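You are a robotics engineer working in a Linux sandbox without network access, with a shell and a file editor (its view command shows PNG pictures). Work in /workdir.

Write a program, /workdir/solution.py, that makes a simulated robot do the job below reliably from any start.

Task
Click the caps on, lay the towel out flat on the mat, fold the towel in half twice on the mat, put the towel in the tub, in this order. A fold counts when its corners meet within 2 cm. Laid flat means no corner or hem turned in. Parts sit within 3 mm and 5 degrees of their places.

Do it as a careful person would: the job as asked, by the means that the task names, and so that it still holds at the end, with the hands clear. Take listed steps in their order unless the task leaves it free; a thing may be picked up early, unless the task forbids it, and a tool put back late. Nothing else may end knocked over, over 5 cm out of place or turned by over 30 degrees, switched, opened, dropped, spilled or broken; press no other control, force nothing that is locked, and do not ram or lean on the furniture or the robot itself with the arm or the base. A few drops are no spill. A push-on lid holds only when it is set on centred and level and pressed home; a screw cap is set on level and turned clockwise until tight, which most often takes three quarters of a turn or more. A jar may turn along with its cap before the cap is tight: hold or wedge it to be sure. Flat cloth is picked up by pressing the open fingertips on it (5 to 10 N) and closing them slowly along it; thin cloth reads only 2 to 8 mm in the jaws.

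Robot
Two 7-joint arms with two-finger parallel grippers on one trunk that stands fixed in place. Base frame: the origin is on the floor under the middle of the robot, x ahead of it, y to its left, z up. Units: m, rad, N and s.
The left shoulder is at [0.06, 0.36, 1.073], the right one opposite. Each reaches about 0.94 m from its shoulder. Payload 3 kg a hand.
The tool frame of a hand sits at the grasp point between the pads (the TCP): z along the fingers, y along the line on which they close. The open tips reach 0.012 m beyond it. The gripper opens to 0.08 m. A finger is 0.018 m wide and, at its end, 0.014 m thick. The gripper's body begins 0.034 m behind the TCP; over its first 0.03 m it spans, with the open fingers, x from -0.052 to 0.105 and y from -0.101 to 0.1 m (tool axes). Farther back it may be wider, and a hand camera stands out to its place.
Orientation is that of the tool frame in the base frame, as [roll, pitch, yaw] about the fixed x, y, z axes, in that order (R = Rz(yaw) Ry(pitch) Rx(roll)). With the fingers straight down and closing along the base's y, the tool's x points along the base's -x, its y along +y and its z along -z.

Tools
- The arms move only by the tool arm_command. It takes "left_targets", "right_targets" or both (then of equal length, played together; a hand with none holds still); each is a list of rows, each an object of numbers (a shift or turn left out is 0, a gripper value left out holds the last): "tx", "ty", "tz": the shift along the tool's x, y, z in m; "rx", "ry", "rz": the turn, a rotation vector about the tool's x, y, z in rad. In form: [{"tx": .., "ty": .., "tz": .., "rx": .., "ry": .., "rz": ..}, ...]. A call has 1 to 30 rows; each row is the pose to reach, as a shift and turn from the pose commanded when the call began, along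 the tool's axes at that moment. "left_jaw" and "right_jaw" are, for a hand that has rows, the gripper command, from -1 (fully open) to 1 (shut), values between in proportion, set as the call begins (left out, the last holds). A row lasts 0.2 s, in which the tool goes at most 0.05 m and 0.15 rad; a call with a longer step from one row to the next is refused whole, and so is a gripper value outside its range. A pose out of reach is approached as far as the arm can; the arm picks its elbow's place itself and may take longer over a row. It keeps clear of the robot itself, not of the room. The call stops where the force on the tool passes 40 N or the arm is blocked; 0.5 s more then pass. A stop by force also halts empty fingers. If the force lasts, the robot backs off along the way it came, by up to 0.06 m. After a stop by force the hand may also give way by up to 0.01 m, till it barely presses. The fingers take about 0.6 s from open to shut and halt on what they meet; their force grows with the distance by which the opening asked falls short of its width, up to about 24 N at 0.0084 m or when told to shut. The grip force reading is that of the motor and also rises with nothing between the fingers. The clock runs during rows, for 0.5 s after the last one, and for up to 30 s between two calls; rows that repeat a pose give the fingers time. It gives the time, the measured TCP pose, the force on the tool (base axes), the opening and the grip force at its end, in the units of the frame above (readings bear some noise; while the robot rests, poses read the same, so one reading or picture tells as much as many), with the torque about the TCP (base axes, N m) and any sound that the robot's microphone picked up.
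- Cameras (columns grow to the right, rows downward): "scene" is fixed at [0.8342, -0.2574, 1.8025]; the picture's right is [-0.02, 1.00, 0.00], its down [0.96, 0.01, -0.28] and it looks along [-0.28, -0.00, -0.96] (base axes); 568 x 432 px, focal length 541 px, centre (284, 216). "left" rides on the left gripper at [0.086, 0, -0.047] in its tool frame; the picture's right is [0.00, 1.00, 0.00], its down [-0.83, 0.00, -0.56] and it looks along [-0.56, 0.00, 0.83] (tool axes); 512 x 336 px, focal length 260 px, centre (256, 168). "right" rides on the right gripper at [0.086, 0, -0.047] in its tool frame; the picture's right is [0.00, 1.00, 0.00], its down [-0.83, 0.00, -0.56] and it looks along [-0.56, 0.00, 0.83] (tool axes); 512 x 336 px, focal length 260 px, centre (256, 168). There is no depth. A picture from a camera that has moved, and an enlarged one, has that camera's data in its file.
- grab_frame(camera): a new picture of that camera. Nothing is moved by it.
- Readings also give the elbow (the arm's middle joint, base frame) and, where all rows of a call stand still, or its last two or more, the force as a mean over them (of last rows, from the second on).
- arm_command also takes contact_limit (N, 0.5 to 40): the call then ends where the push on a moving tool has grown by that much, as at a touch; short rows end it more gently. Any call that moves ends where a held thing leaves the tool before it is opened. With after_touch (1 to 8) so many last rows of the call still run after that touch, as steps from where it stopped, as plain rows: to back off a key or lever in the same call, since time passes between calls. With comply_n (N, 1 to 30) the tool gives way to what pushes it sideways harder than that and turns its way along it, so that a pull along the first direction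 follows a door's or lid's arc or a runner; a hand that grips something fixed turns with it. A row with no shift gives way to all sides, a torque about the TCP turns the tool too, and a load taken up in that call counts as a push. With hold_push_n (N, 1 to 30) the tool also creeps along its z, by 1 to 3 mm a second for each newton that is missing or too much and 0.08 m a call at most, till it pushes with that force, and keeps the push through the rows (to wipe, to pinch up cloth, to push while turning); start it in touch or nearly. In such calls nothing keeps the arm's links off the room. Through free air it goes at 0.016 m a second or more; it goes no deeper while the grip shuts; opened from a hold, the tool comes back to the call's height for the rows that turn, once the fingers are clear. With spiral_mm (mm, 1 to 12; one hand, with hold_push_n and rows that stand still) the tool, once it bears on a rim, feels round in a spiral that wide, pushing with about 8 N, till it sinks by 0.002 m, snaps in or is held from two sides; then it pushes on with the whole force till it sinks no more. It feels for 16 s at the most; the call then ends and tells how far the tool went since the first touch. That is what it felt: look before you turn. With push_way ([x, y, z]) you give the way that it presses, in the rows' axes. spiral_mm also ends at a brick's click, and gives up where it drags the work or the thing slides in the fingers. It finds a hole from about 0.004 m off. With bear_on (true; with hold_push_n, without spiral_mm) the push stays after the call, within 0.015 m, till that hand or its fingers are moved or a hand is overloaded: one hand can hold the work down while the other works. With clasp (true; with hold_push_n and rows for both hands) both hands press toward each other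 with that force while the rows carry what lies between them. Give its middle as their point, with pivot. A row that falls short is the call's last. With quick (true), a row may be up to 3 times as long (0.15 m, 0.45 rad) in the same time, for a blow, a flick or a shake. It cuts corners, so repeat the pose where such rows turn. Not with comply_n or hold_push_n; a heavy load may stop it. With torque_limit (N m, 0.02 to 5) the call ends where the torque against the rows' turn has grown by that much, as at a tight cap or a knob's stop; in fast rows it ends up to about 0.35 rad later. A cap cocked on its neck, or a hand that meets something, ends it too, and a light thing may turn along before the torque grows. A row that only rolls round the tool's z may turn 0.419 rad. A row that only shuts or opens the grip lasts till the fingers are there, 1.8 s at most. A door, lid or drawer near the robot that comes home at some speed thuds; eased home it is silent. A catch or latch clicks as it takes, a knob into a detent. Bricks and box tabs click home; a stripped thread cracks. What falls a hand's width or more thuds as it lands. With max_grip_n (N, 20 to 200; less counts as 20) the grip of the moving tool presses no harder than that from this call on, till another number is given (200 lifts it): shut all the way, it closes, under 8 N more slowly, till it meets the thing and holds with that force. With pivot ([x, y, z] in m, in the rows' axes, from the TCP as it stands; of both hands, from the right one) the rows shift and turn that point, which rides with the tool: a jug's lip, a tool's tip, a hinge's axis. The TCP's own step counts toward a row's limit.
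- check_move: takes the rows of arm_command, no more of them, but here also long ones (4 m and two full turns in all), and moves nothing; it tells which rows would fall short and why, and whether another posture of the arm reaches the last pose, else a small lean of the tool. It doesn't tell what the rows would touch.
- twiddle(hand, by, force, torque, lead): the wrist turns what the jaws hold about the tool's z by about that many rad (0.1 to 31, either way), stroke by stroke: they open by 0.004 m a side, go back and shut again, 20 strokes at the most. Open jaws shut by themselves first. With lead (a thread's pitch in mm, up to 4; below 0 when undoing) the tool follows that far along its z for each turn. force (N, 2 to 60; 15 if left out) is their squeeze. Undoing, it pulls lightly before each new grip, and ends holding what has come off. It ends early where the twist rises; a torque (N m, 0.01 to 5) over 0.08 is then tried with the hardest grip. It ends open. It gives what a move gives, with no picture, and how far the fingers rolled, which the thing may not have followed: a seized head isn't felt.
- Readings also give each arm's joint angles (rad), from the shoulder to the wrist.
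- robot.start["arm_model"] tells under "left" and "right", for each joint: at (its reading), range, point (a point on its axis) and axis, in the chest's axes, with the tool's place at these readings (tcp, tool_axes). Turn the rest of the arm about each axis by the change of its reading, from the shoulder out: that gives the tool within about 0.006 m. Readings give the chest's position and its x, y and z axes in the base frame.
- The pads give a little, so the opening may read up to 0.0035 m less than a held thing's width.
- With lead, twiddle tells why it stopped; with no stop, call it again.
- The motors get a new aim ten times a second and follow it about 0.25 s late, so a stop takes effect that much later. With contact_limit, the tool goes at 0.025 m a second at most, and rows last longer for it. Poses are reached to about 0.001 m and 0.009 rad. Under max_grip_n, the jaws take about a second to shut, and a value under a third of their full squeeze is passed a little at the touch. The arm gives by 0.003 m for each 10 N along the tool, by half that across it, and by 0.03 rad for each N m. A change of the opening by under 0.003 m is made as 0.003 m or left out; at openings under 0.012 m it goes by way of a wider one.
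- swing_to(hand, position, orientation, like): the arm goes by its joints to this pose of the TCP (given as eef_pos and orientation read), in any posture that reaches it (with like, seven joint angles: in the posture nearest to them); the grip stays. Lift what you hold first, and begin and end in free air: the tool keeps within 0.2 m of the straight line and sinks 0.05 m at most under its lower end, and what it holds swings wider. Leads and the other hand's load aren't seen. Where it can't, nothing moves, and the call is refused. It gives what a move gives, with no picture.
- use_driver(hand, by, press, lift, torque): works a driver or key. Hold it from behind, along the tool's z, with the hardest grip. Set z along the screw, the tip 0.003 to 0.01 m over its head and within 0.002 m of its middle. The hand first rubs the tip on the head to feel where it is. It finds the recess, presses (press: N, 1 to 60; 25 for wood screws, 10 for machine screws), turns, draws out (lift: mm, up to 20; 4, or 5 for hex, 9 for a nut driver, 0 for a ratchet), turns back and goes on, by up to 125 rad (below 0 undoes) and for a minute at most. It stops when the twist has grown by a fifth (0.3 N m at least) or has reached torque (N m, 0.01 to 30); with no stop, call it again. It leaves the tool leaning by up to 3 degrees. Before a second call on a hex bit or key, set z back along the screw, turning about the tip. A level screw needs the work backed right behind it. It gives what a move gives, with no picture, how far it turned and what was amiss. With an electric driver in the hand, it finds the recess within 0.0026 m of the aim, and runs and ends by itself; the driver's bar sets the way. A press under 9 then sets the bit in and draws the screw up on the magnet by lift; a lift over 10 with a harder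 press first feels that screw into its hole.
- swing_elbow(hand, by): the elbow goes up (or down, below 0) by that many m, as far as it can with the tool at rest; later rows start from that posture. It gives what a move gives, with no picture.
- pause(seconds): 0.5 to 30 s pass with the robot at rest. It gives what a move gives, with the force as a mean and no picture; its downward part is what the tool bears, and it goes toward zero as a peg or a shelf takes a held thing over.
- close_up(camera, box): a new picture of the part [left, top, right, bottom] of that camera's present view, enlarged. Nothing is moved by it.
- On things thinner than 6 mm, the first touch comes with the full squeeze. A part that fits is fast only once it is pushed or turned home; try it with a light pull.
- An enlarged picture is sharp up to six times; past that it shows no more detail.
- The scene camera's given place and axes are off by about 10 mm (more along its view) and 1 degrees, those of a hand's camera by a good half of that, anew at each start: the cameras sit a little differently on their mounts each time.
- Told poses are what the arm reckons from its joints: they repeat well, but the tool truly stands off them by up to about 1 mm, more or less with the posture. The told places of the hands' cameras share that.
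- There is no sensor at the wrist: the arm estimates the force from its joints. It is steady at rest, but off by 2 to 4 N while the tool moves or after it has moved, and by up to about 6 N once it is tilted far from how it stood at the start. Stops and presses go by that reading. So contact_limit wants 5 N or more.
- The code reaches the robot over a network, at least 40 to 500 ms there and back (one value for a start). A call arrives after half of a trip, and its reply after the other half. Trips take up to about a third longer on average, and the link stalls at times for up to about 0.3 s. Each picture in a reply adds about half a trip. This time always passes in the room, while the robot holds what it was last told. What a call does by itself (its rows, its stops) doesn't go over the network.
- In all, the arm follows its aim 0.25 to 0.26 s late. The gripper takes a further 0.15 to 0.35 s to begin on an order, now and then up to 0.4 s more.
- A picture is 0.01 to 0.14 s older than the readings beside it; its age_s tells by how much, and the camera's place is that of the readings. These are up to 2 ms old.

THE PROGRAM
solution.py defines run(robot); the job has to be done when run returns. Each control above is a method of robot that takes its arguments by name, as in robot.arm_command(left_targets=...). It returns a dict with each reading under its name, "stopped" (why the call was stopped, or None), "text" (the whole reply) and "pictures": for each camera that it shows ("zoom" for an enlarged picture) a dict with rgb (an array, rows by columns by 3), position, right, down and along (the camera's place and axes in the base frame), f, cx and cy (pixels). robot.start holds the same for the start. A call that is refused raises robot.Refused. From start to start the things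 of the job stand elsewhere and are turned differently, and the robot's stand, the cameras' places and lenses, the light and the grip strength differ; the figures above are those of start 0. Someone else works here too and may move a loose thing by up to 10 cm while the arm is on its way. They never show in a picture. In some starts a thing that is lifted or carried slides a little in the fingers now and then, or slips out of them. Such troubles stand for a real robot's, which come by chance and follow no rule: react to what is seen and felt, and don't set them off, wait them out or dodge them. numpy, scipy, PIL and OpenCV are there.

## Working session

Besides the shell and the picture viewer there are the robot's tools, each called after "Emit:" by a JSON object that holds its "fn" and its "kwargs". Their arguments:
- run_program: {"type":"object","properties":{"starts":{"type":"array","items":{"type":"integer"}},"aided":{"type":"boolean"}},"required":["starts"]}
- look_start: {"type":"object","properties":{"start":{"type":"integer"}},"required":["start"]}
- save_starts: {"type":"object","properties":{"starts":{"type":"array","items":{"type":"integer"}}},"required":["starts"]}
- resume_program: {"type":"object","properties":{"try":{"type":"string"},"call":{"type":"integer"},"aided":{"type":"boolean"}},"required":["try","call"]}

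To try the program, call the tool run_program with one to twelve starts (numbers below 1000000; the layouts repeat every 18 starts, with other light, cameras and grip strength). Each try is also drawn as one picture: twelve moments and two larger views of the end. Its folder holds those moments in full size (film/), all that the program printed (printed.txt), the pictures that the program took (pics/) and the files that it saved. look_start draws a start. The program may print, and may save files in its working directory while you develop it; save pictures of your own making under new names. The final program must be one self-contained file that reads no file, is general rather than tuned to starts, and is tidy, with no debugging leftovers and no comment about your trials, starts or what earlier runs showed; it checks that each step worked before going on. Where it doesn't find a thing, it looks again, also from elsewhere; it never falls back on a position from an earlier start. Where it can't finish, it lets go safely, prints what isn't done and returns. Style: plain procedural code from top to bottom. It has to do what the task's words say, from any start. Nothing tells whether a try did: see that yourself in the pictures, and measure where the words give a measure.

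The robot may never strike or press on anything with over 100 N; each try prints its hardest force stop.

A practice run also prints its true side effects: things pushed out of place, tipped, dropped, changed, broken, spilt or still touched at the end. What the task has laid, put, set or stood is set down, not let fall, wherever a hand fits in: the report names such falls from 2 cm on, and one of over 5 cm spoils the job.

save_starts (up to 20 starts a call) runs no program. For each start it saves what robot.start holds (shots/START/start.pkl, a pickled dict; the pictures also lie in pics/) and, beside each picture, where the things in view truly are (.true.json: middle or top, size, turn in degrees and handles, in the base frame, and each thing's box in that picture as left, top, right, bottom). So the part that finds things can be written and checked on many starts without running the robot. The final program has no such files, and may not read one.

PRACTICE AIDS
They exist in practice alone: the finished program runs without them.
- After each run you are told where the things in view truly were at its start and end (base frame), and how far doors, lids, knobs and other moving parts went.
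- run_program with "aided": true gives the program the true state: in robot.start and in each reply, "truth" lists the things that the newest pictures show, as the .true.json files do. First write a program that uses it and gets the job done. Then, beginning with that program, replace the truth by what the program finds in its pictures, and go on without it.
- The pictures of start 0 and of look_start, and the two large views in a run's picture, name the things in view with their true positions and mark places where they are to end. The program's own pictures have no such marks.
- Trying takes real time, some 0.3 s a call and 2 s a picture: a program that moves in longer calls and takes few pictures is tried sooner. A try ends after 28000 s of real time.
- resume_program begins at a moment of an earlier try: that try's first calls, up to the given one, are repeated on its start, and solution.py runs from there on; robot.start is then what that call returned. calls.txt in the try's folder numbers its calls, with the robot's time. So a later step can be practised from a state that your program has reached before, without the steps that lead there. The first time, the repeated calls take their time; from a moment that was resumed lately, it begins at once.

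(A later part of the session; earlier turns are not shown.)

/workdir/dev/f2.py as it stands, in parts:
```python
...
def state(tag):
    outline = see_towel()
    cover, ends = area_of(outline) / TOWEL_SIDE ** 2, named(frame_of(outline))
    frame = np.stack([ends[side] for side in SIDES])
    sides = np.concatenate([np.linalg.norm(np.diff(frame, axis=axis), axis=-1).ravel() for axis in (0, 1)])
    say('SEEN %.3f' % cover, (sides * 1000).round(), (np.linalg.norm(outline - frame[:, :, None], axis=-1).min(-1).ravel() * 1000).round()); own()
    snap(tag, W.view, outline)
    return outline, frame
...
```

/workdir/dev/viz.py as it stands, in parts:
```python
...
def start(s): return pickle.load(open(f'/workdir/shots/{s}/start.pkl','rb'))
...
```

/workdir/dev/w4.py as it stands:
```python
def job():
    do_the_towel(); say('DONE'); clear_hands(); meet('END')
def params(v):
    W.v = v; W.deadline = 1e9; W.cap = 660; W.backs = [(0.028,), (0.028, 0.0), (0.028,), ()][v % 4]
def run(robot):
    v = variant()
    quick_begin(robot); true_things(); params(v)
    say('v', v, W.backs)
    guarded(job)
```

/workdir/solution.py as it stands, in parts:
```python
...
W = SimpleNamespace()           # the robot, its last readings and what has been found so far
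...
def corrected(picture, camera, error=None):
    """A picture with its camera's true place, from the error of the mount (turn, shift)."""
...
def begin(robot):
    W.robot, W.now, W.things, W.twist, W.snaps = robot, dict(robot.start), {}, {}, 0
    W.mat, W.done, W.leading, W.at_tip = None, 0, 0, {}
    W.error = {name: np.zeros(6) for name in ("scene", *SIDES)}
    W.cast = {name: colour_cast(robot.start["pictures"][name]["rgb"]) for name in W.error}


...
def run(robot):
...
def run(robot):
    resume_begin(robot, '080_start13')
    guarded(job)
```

View /workdir/pics/m.png

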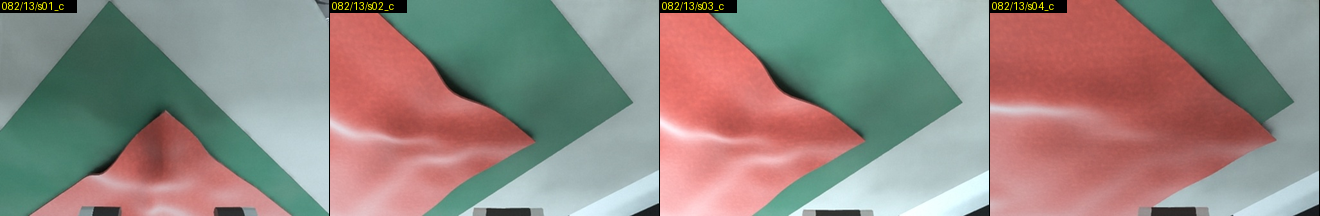

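```bash
cd /workdir && ls runs/080_start9/pics | head -8; cat runs/080_start9/pics/$(ls runs/080_start9/pics | grep json | head -4 | tail -1) | head -c 600; echo; cat > dev/off2.py <<'EOF'
import sys, os, json, glob, pickle
exec(open('/workdir/solution.py').read())
def load(run):
    s = int(run.split('start')[1]) % 18
    class R: start = pickle.load(open(f'/workdir/shots/{s}/start.pkl', 'rb'))
    begin(R); vars(W).update(pickle.load(open(f'{run}/state.pkl', 'rb')))
    return [json.loads(l) for l in open(run + '/log.jsonl')]
def view_at(run, L, n):
    k = sum(l['call'] in ('grab_frame', 'close_up') for l in L[:n + 1])
    cam = L[n]['kw']['camera']
    f = sorted(g for g in glob.glob(f'{run}/pics/*.json') if 'true' not in g and not os.path.basename(g).startswith('000'))[k - 1]
    j = json.load(open(f)); j = j.get('camera', j) if isinstance(j.get('camera'), dict) else j
    pic = {q: np.array(j[q]) for q in ('position', 'right', 'down', 'along', 'f', 'cx', 'cy')}
    pic['rgb'] = cv2.imread(f[:-5] + '.png')[..., ::-1]
    for l in L[:n + 1]: W.now.update(l['r'])
    return corrected(pic, cam)
EOF
```

```text
000_left.json
000_left.png
000_right.json
000_right.png
000_scene.json
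000_scene.png
002_left.json
002_left.png
{"position": [0.3797, 0.4425, 1.1285], "right": [1.0, 0.0023, 0.0016], "down": [0.001, -0.8287, 0.5598], "along": [0.0026, -0.5598, -0.8287], "f": 259.8, "cx": 256.0, "cy": 168.0, "age_s": 0.096}
```

```bash
cd /workdir && wc -l src/*.py dev/dev.py dev/zm.py dev/w4.py && cat dev/mk.sh && cat src/a_base.py
```

```text
  520 src/a_base.py
  267 src/b_caps.py
  681 src/c_cloth.py
  323 src/d_fold.py
  109 dev/dev.py
   19 dev/zm.py
    9 dev/w4.py
 1928 total
#!/bin/bash
cd /workdir; rm -rf dev/lock*; cat src/[a-y]_*.py dev/dev.py "$@" > solution.py; python3 -m py_compile solution.py; date
"""Click the port caps on, lay the towel flat on the mat, fold it twice and put it in the tub.

A hand's pose is [x, y, z, yaw, lean_x, lean_y]: the TCP, the turn about the vertical (0: closing
along y, camera on the robot's side) and how far the fingers lean toward +x and +y (rad).
"""
import itertools
from types import SimpleNamespace

import cv2
import numpy as np
from scipy.optimize import least_squares
from scipy.spatial.transform import Rotation

TABLE = 0.74
MAT_TOP = 0.741
MAT_SIDE = 0.36
TIP = 0.012                     # the fingertips reach this far beyond the TCP
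SIDES = ("left", "right")
OTHER = {"left": "right", "right": "left"}
INWARD = {"left": -1, "right": 1}
CHEST = np.array([0.0, 0.0, 1.073])
SHOULDER = {side: CHEST + [0.06, -0.36 * INWARD[side], 0.0] for side in SIDES}
FINGERS_DOWN = np.diag([-1.0, 1.0, -1.0])

# The bench around the mat's middle, as boxes (x from, x to, y from, y to, top).
BENCH = np.array([
    [-2.0, 2.0, -1.0, -0.395, 3.0],         # wall
    [-0.35, 1.0, 0.555, 1.5, 0.88],         # side counter
    [-0.15, 0.6, 0.585, 1.5, 0.96],         # things on the counter
    [0.05, 0.6, 0.61, 1.5, 1.22],           # press
    [0.33, 0.7, -0.21, 0.21, 1.01],         # leaflet
    [0.22, 0.27, -0.165, -0.115, 0.815],    # filter bell
    [0.22, 0.29, -0.09, 0.06, 0.78],        # filter base
    [0.245, 0.265, -0.025, -0.005, 0.867],  # its stem
    [0.22, 0.25, 0.085, 0.115, 0.79],       # new screen
    [0.235, 0.265, 0.145, 0.175, 0.79],     # burnt screen
    [0.26, 0.30, 0.20, 0.24, 0.751],        # screen retainer
    [0.135, 0.225, -0.33, -0.21, 0.77],     # scrap tray
])

W = SimpleNamespace()           # the robot, its last readings and what has been found so far


class Unfinished(Exception):
    """A step could not be done."""


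# ---------------------------------------------------------------- geometry

def unit(v):
    v = np.asarray(v, float)
    return v / max(np.linalg.norm(v), 1e-9)


def heading(v):
    return float(np.arctan2(v[1], v[0]))


def toward(angle):
    return np.array([np.cos(angle), np.sin(angle)])


def left_of(v):
    return np.array([-v[1], v[0]])


def wrap(angle, period=2 * np.pi):
    return (angle + period / 2) % period - period / 2


def pose_at(xy, z, yaw=0.0, lean=(0.0, 0.0)):
    return np.array([xy[0], xy[1], z, yaw, lean[0], lean[1]], float)


def raised(pose, by):
    return pose + [0, 0, by, 0, 0, 0]


def axes_of(pose):
    """The tool's axes at a pose, or at each of several."""
    pose = np.asarray(pose)
    lean = Rotation.from_rotvec(pose[..., [5, 4, 3]] * [1, -1, 0])
    return (lean * Rotation.from_rotvec(pose[..., 3:4] * [0, 0, 1])).as_matrix() @ FINGERS_DOWN


# ---------------------------------------------------------------- room for the arms

def arm_frames(side, joints):
    """For rows of joint angles: a point on each joint's axis, the axes, the TCP and the tool's axes."""
    model = W.robot.start["arm_model"][side]
    turn, shift = np.tile(np.eye(3), (len(joints), 1, 1)), np.tile(CHEST, (len(joints), 1))
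    points, axes = [], []
    for angle, point, axis in zip((joints - model["at"]).T, model["point"], model["axis"]):
        points.append(turn @ point + shift)
        axes.append(turn @ axis)
        cross = np.cross(np.eye(3), axis)
        angle = angle[:, None, None]
        turn = turn @ (np.eye(3) + np.sin(angle) * cross + (1 - np.cos(angle)) * (cross @ cross))
        shift = points[-1] - turn @ point
    return (np.stack(points, 1), np.stack(axes, 1), turn @ model["tcp"] + shift,
            turn @ np.transpose(model["tool_axes"]))


def posture(side, poses, tuck=0.0):
    """Joint angles for poses, with the elbow up and `tuck` m inward, and how far each falls short."""
    poses = np.atleast_2d(poses)
    wanted, limits = axes_of(poses), np.array(W.robot.start["arm_model"][side]["range"])
    out = poses[:, :2] - 0.207 * wanted[:, :2, 2] - SHOULDER[side][:2]
    bearing = np.arctan2(out[:, 1], out[:, 0])
    inward = INWARD[side] * np.c_[-np.sin(bearing), np.cos(bearing), 0 * bearing]
    joints = np.tile([8 * tuck, 0.4, -8 * tuck, 2.0, 0.0, 0.8, 0.0], (len(poses), 1))
    joints[:, 0] += INWARD[side] * bearing
    joints[:, 6] += INWARD[side] * (bearing - poses[:, 3])
    easy = np.diag([0, 0, 0.002, 0, 0.004, 0, 0])
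    for _ in range(16):
        points, axes, tcp, tool = arm_frames(side, joints)
        miss = np.c_[poses[:, :3] - tcp, 0.15 * np.cross(tool, wanted, axis=1).sum(2)]
        elbow = np.cross(axes, points[:, 3:4] - points) @ inward[..., None] * (np.arange(7) < 3)[:, None]
        slopes = np.concatenate([np.cross(axes, tcp[:, None] - points), 0.3 * axes, 0.06 * elbow,
                                 np.broadcast_to(easy, (len(poses), 7, 7))], 2)
        errors = np.c_[miss, 0.06 * (tuck - ((points[:, 3] - SHOULDER[side]) * inward).sum(1)), -joints @ easy]
        change = np.linalg.solve(slopes @ slopes.transpose(0, 2, 1) + 2e-5 * np.eye(7), slopes @ errors[..., None])[..., 0]
        joints = joints + change / np.maximum(1, abs(change).max(1, keepdims=True) / 0.4)
        joints = np.clip(joints, limits[:, 0] + [0.1, 0.1, 0.1, 0.55, 0.1, 0.1, 0.1], limits[:, 1] - 0.06)
    return joints, np.linalg.norm(miss, axis=1)


def followed(side, joints, start, end):
    """The postures that the arm passes on a straight way, and how far it falls short at the end."""
    limits = np.array(W.robot.start["arm_model"][side]["range"])
    steps = 2 + int(np.linalg.norm(end[:3] - start[:3]) / 0.02 + np.linalg.norm(end[3:] - start[3:]) / 0.1)
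    poses, path = np.linspace(start, end, steps), []
    for position, wanted in zip(poses[:, :3], axes_of(poses)):
        for _ in range(3):
            points, axes, tcp, tool = (part[0] for part in arm_frames(side, joints[None]))
            miss = np.r_[position - tcp, 0.5 * np.cross(tool, wanted, axis=0).sum(1)]
            free = (joints > limits[:, 0]) & (joints < limits[:, 1])
            slopes = np.c_[np.cross(axes, tcp - points), axes] * np.where(free, 1, 0.1)[:, None]
            change = slopes @ np.linalg.solve(slopes.T @ slopes + 1e-4 * np.eye(6), miss)
            joints = np.clip(joints + change * np.where(free, 1, 0.1), limits[:, 0], limits[:, 1])
        path.append(joints)
    return np.array(path), float(np.linalg.norm(miss * [1, 1, 1, 0.2, 0.2, 0.2]))


def hand_balls(gap):
    """Balls (x, y, z, radius) in tool axes that cover the hand; the last six are the fingers."""
    balls = [(x, y, z, 0.008) for x in (-0.018, 0.018) for y in np.linspace(-0.093, 0.093, 11)
             for z in (-0.042, -0.09)]
    balls += [(-0.044, y, z, 0.008) for y in (-0.01, 0.01) for z in (-0.046, -0.07)]
    balls += [(0.09, 0, -0.054, 0.02), (0.055, 0, -0.068, 0.012), (0, 0, -0.13, 0.048)]
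    balls += [(0, way * (gap / 2 + out), z, 0.009) for way in (-1, 1)
              for out, z in ((0.006, 0.002), (0.008, -0.012), (0.016, -0.027))]
    return np.array(balls)


def arm_balls(side, joints, gap):
    """For rows of joint angles, the centres and radii of balls that cover the links and the hand."""
    points, axes, tcp, tool = arm_frames(side, joints)
    elbow, wrist, forearm, along = points[:, 3], points[:, 5], INWARD[side] * axes[:, 4], tool[..., 2]
    across = -INWARD[side] * np.cross(along, tcp - wrist) / 0.088
    links = [(tcp - 0.207 * along, 0.05), (tcp - 0.257 * along, 0.048), (wrist, 0.06),
             (wrist + 0.075 * across, 0.055), (wrist - 0.12 * forearm + 0.07 * across, 0.04),
             (wrist - 0.24 * forearm, 0.065), (elbow + 0.065 * axes[:, 3], 0.065),
             (elbow - 0.065 * axes[:, 3], 0.065)]
    hand = hand_balls(gap)
    centres = np.concatenate([np.stack([centre for centre, _ in links], 1),
                              tcp[:, None] + hand[:, :3] @ tool.transpose(0, 2, 1)], 1)
    return centres, np.r_[[radius + 0.01 for _, radius in links], hand[:, 3]]


def box_gap(centres, radii, boxes):
    """For each set of balls, the least distance to boxes that stand up from the floor."""
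    p = centres[..., None, :]
    d = np.stack([np.maximum(boxes[:, 0] - p[..., 0], p[..., 0] - boxes[:, 1]),
                  np.maximum(boxes[:, 2] - p[..., 1], p[..., 1] - boxes[:, 3]),
                  p[..., 2] - boxes[:, 4]], -1)
    outside = np.linalg.norm(np.maximum(d, 0), axis=-1) + np.minimum(d.max(-1), 0)
    return (outside - radii[:, None]).min((-1, -2))


def clearance(side, joints, gap=0.0, things=None):
    """For rows of joint angles, the arm's least distance from the bench and the things on it."""
    centres, radii = arm_balls(side, joints, gap)
    gaps = [box_gap(centres - [*W.mat, 0], radii, BENCH), (centres[..., 2] - radii)[:, :-6].min(1) - TABLE + 0.004]
    for middle, yaw, boxes in W.things.values() if things is None else things:
        turn = Rotation.from_rotvec([0, 0, yaw]).as_matrix()
        gaps.append(box_gap((centres - [*middle, 0]) @ turn, radii, boxes))
    return np.min(gaps, 0)


def room(side, poses, gap=0.0, things=None, tuck=0.0):
    """The clearance at each pose; below zero also where the pose is out of reach."""
    joints, miss = posture(side, poses, tuck)
    return np.where(miss < 0.001, clearance(side, joints, gap, things), -0.01 - miss)


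def room_between(joints):
    """The least distance between the two arms, for rows of joint angles ({side: rows})."""
    (a, a_radii), (b, b_radii) = (arm_balls(side, np.atleast_2d(joints[side]), 0.05) for side in SIDES)
    return (np.linalg.norm(a[:, :, None] - b[:, None], axis=-1) - a_radii[:, None] - b_radii).min((1, 2))


def way_room(ways, starts):
    """The least room that the arms have on their ways ({side: poses}) from postures ({side: joints})."""
    paths, space = {side: joints_of(side) for side in SIDES}, 0.012
    for side, way in ways.items():
        path = [starts[side][None]]
        for start, end in zip(way, way[1:]):
            leg, miss = followed(side, path[-1][-1], start, end)
            path.append(leg[np.linspace(0, len(leg) - 1, 7, dtype=int)[1:]])
            space = min(space, 0.012 - 3 * max(miss - 0.002, 0))
        paths[side] = np.vstack(path)
        space = min(space, clearance(side, paths[side], 0.03).min())
    return min(space, room_between(paths).min())


def within_reach(side, pose):
    """The pose, leaned away from the shoulder or toward it as far as is needed to reach it."""
    distance = np.linalg.norm(pose[:3] - SHOULDER[side])
    if 0.37 < distance < 0.55:
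        return pose
    out = unit(pose[:2] - SHOULDER[side][:2]) * (1.2 if distance > 0.5 else -0.5)
    leaned = pose + np.outer(np.linspace(0, 1, 25), [0, 0, 0, 0, *out])
    return leaned[np.maximum(posture(side, leaned)[1], 0.0008).argmin()]


# ---------------------------------------------------------------- motion

def call(control, **arguments):
    reply = getattr(W.robot, control)(**arguments)
    W.now.update(reply)
    W.snaps += "snap" in reply.get("heard", "")
    return reply


def measured(side):
    axes = Rotation.from_euler("xyz", W.now[side + "_orientation"]).as_matrix()
    return np.array(W.now[side + "_eef_pos"]), axes


def joints_of(side):
    return np.array(W.now[side + "_joint angles"])


def pose_of(side):
    position, axes = measured(side)
    lean = unit(axes[:2, 2]) * np.arccos(np.clip(-axes[2, 2], -1, 1))
    upright = axes_of(pose_at((0, 0), 0, 0, lean)) @ FINGERS_DOWN
    yaw = heading(-(upright.T @ axes)[:, 0])
    guess = heading(position - SHOULDER[side]) - INWARD[side] * joints_of(side)[6]
    return np.array([*position, guess + wrap(yaw - guess), *lean])


def opening(side):
    return W.now[side + "_finger_gap"]


def jaw_value(gap):
    return float(np.clip(1 - gap / 0.04, -1, 1))


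def row_to(origin, pose):
    position, axes = origin
    shift = axes.T @ (pose[:3] - position)
    turn = Rotation.from_matrix(axes.T @ axes_of(pose)).as_rotvec()
    return dict(zip(("tx", "ty", "tz", "rx", "ry", "rz"), map(float, (*shift, *turn))))


def move(ways, step=0.045, gaps=None, rest=0, **options):
    """Take hands through their poses together ({side: poses}); returns why it stopped, if it did."""
    ways = {side: np.vstack([pose_of(side), poses]) for side, poses in ways.items()}
    legs = np.diff(np.stack(list(ways.values())), axis=1)
    cost = np.maximum(np.linalg.norm(legs[..., :3], axis=-1) / step,
                      np.linalg.norm(legs[..., 3:], axis=-1) / 0.13).max(0) + 1e-6
    knots = np.r_[0, np.cumsum(cost)]
    times = np.linspace(0, knots[-1], int(np.ceil(knots[-1])) + 1)[1:]
    times = np.r_[times, [knots[-1]] * rest]
    paths = {side: np.stack([np.interp(times, knots, column) for column in way.T], 1)
             for side, way in ways.items()}
    origins = {side: measured(side) for side in ways}
    options.update({side + "_jaw": jaw_value(gap) for side, gap in (gaps or {}).items()})
    for first in range(0, len(times), 30):
        part = {side: path[first:first + 30] for side, path in paths.items()}
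        rows = {side + "_targets": [row_to(origins[side], pose) for pose in part[side]] for side in ways}
        stopped = call("arm_command", **rows, **options)["stopped"]
        if stopped:
            return stopped
        origins = {side: (part[side][-1, :3], axes_of(part[side][-1])) for side in ways}
    return None


def stand(sides, rows=1, gap=None, **options):
    """Keep hands where they are for some rows, with a new opening if one is given."""
    for side in sides:
        options[side + "_targets"] = [{"tz": 0.0}] * rows
        if gap is not None:
            options[side + "_jaw"] = jaw_value(gap)
    return call("arm_command", **options)


def swing(side, pose, joints):
    """Take a hand to a pose by its joints, so that the arm ends in a known posture; if need be, a little further out first."""
    for out in (0.0, 0.04, 0.08):
        aim = within_reach(side, pose + pose_at((out, 0.0), 0.0)) if out else pose
        angles = Rotation.from_matrix(axes_of(aim)).as_euler("xyz")
        try:
            call("swing_to", hand=side, position=aim[:3].tolist(), orientation=angles.tolist(), like=joints.tolist())
        except W.robot.Refused as e:
            say('REFUSED', out, e)
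            continue
        if not out:
            return
        break
    move({side: pose})


def travel(side, goal, gap=None, height=0.90, tuck=0.0, above=0.0):
    """Take a hand to a pose, or to a point `above` it, by a way that is clear of the room and the other arm."""
    here, hover, ways = pose_of(side), raised(goal, above), []
    arrived = followed(side, posture(side, goal, tuck)[0][0], goal, hover)[0][-1]
    for lift, inset in ((0, 0), (0, 0.05), (0.03, 0.05), (0.03, 0.1), (0.08, 0.1), (0.15, 0.15)):
        ends, legs, short = [], [], 0.0
        for pose, joints in ((here, joints_of(side)), (hover, arrived)):
            end = pose.copy()
            if end[2] < height + lift + 0.03 * bool(inset):
                end[:3] = *(end[:2] + inset * unit(W.mat + [-0.05, 0] - end[:2])), max(end[2], height + lift)
                end = within_reach(side, end)
            leg, miss = followed(side, joints, pose, end)
            ends, legs, short = ends + [end], legs + [leg], max(short, miss - 0.002)
        path = np.vstack([legs[0][1:], np.linspace(legs[0][-1], legs[1][-1], 16), legs[1][:0:-1]])
        crossing = slice(len(legs[0]), len(legs[0]) + 14)
        space = min(clearance(side, path[crossing], 0.06).min(), clearance(side, path).min() + 0.012, 0.012,
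                    room_between({side: path, OTHER[side]: joints_of(OTHER[side])}).min() + 0.02) - 3 * short
        ways.append((space, ends, legs[1][-1]))
        if space == 0.012:
            break
    space, ends, joints = max(ways, key=lambda way: way[0])
    if space < 0.008: say('tight way', space)
    if np.linalg.norm(ends[0] - here) > 0.005:
        move({side: ends[0]})
    swing(side, ends[1], joints)
    if gap is not None or np.linalg.norm(ends[1] - hover) > 0.001:
        move({side: hover}, gaps=None if gap is None else {side: gap})


def parking(side):
    """A pose from which the arm hides nothing on the mat and leaves the other arm its room."""
    if side == "left":
        return pose_at((0.38, W.mat[1] + 0.56), 1.08, -np.pi / 2)
    return pose_at((0.44, min(W.mat[1] - 0.22, -0.37)), 1.02)


def holds_cloth(side):
    return 0.0011 < opening(side) < 0.022


def park(*sides):
    """Take hands out of the way, unless they hold the towel."""
    for side in sides:
        if not holds_cloth(side) and np.linalg.norm(pose_of(side)[:3] - parking(side)[:3]) > 0.01:
            travel(side, parking(side))


# ---------------------------------------------------------------- cameras

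def colour_cast(rgb):
    """The tint that a camera gives to the grey things which fill most of its view."""
    pixels = cv2.blur(rgb.astype(np.float32), (5, 5))[::4, ::4].reshape(-1, 3)
    pixels = pixels[(pixels.min(1) > 50) & (pixels.max(1) < 245)]
    tints, cast = pixels / pixels.mean(1, keepdims=True), np.ones(3, np.float32)
    for spread in (0.16, 0.08, 0.04):
        grey = abs(tints - cast).max(1) < spread
        if grey.sum() > 100:
            cast = np.median(tints[grey], 0)
    return cast


def corrected(picture, camera, error=None):
    """A picture with its camera's true place, from the error of the mount (turn, shift)."""
    error = W.error[camera] if error is None else error
    axes = np.stack([picture["right"], picture["down"], picture["along"]], 1)
    return SimpleNamespace(rgb=picture["rgb"], told=picture, camera=camera, f=picture["f"],
                           centre=np.array([picture["cx"], picture["cy"]]) - 0.5,
                           eye=picture["position"] + axes @ error[3:],
                           axes=axes @ cv2.Rodrigues(np.array(error[:3], float))[0])


def look(camera):
    return corrected(call("grab_frame", camera=camera)["pictures"][camera], camera)


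def expected_view(side, position, axes):
    """The camera of a hand whose tool is at this position, with these axes."""
    start = W.robot.start
    view = corrected(start["pictures"][side], side)
    turn = axes @ Rotation.from_euler("xyz", start[side + "_orientation"]).as_matrix().T
    view.eye, view.axes = position + turn @ (view.eye - start[side + "_eef_pos"]), turn @ view.axes
    return view


def close_look(camera, points, margin):
    """An enlarged picture of the part of a hand camera's view that holds the points."""
    view = expected_view(camera, *measured(camera))
    pixels, size = project(view, points), np.array(view.rgb.shape[1::-1])
    low = np.clip(pixels.min(0) - margin, 0, size - 40)
    high = np.clip(pixels.max(0) + margin, low + 40, size)
    reply = call("close_up", camera=camera, box=[int(v) for v in (*low, *high)])
    return corrected(reply["pictures"]["zoom"], camera)


def project(view, points):
    local = (np.asarray(points, float) - view.eye) @ view.axes
    return view.centre + view.f * local[..., :2] / np.maximum(local[..., 2:], 1e-3)


def on_plane(view, pixels, z):
    flat = (np.asarray(pixels, float) - view.centre) / view.f
    rays = np.concatenate([flat, np.ones_like(flat[..., :1])], -1) @ view.axes.T
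    return view.eye[:2] + rays[..., :2] * (z - view.eye[2]) / np.minimum(rays[..., 2:], -1e-3)


def from_above(view, image, corner, size, z, cell):
    """An image of the view laid onto the plane at z: rows run along x, columns along y."""
    x, y = np.meshgrid(*(corner[i] + np.arange(0, size[i], cell) for i in (0, 1)), indexing="ij")
    pixels = project(view, np.stack([x, y, np.full_like(x, z)], -1)).astype(np.float32)
    return cv2.remap(image, pixels[..., 0], pixels[..., 1], cv2.INTER_LINEAR)


def channels(view):
    smooth = cv2.GaussianBlur(view.rgb.astype(np.float32), (0, 0), 0.7) / W.cast[view.camera]
    return smooth[..., 0], smooth[..., 1], smooth[..., 2]


def contours_of(mask, least=0):
    found = cv2.findContours(mask.astype(np.uint8), cv2.RETR_EXTERNAL, cv2.CHAIN_APPROX_NONE)[0]
    return sorted((c[:, 0] for c in found if cv2.contourArea(c) > least), key=cv2.contourArea, reverse=True)


def looking(side, target, yaw, distance, slant):
    """The pose from which the hand's camera sees a point, looking `slant` off the vertical."""
    pose = pose_at(target, 0, yaw, (slant - 0.597) * toward(yaw))
    sight = np.r_[np.sin(slant) * toward(yaw), -np.cos(slant)]
    pose[:3] = np.r_[target[:2], TABLE] - distance * sight - axes_of(pose) @ [0.086, 0, -0.047]
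    return within_reach(side, pose)


# ---------------------------------------------------------------- the mat, and the cameras' true places

def greenness(view):
    r, g, b = channels(view)
    return np.where(g > 0.93 * b, (g - r) / (g + r + 10), 0).astype(np.float32)


def rough_mat(views):
    """The middle of the square that holds the most green, or None."""
    corner, cell = np.array([0.1, -1.0]), 0.004
    green = np.max([from_above(view, greenness(view), corner, (1.0, 1.6), MAT_TOP, cell) > 0.16
                    for view in views], 0)
    cover = cv2.blur(green.astype(np.float32), (int(MAT_SIDE / cell),) * 2, borderType=cv2.BORDER_CONSTANT)
    if cover.max() < 0.4:
        return None
    return corner + cell * np.argwhere(cover > cover.max() - 0.01).mean(0)


def mat_edge(view):
    """Pixels on the outline of the mat."""
    r, g, _ = channels(view)
    excess = (g - r) * cv2.dilate(np.uint8(greenness(view) > 0.16), np.ones((5, 5)))
    plateau = cv2.dilate(cv2.blur(excess, (3, 3)), np.ones((9, 9)))
    outline = contours_of(cv2.resize(excess - 0.5 * plateau, None, fx=2, fy=2) > 0)[0][::6] / 2 - 0.25
    inside = (outline > 2).all(1) & (outline < np.array(view.rgb.shape[1::-1]) - 3).all(1)
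    return outline[inside]


def fit_cameras(views):
    """Fit the mat's place, the hand cameras' mounts and the blur of edges to the mat's outline."""
    edges = [(SIDES.index(view.camera), view.told, mat_edge(view)) for view in views]

    def misfit(x):
        parts = [x[2:3] / 0.002, x[3:15] / np.tile([0.02] * 3 + [0.01] * 3, 2) * 0.3]
        for index, told, pixels in edges:
            view = corrected(told, SIDES[index], x[3 + 6 * index:9 + 6 * index])
            points = on_plane(view, pixels, MAT_TOP)
            local = (points - x[:2]) @ np.array([toward(x[2]), left_of(toward(x[2]))]).T
            distance = np.hypot(np.linalg.norm(points - view.eye[:2], axis=1), view.eye[2] - MAT_TOP)
            parts.append((abs(local).max(1) - MAT_SIDE / 2) * view.f / distance + 100 * x[15])
        return np.concatenate(parts)

    x = np.r_[W.mat, 0, W.error["left"], W.error["right"], 0.005]
    for scale in (10, 3, 1, 0.5):
        x = least_squares(misfit, x, loss="cauchy", f_scale=scale, x_scale=0.01, max_nfev=25).x
    W.mat, W.error["left"], W.error["right"] = x[:2], x[3:9], x[9:15]
    return np.mean(abs(misfit(x)) < 1)


def find_mat():
    views = [corrected(W.robot.start["pictures"][name], name) for name in W.error]
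    W.mat = rough_mat(views)
    if W.mat is None:
        move({side: pose_at((0.42, SHOULDER[side][1] * 0.9), 1.12) for side in SIDES})
        W.mat = rough_mat([look(name) for name in W.error])
    if W.mat is None:
        raise Unfinished("the mat was not found")
    sights = {"left": [((-0.05, 0.06), -1.5, 0.40), ((-0.08, 0.08), -0.8, 0.36), ((-0.13, 0.14), 0.3, 0.2)],
              "right": [((-0.05, -0.03), 0.0, 0.42), ((-0.10, 0.02), 1.2, 0.30), ((-0.12, -0.13), -1.2, 0.2)]}
    views = []
    for side in SIDES:
        park(OTHER[side])
        for offset, yaw, distance in sights[side]:
            travel(side, looking(side, W.mat + offset, yaw, distance, 0.5))
            views.append(look(side))
    if fit_cameras(views) < 0.5:
        raise Unfinished("the mat's outline does not fit the pictures")


def begin(robot):
    W.robot, W.now, W.things, W.twist, W.snaps = robot, dict(robot.start), {}, {}, 0
    W.mat, W.done, W.leading, W.at_tip = None, 0, 0, {}
    W.error = {name: np.zeros(6) for name in ("scene", *SIDES)}
    W.cast = {name: colour_cast(robot.start["pictures"][name]["rgb"]) for name in W.error}
```

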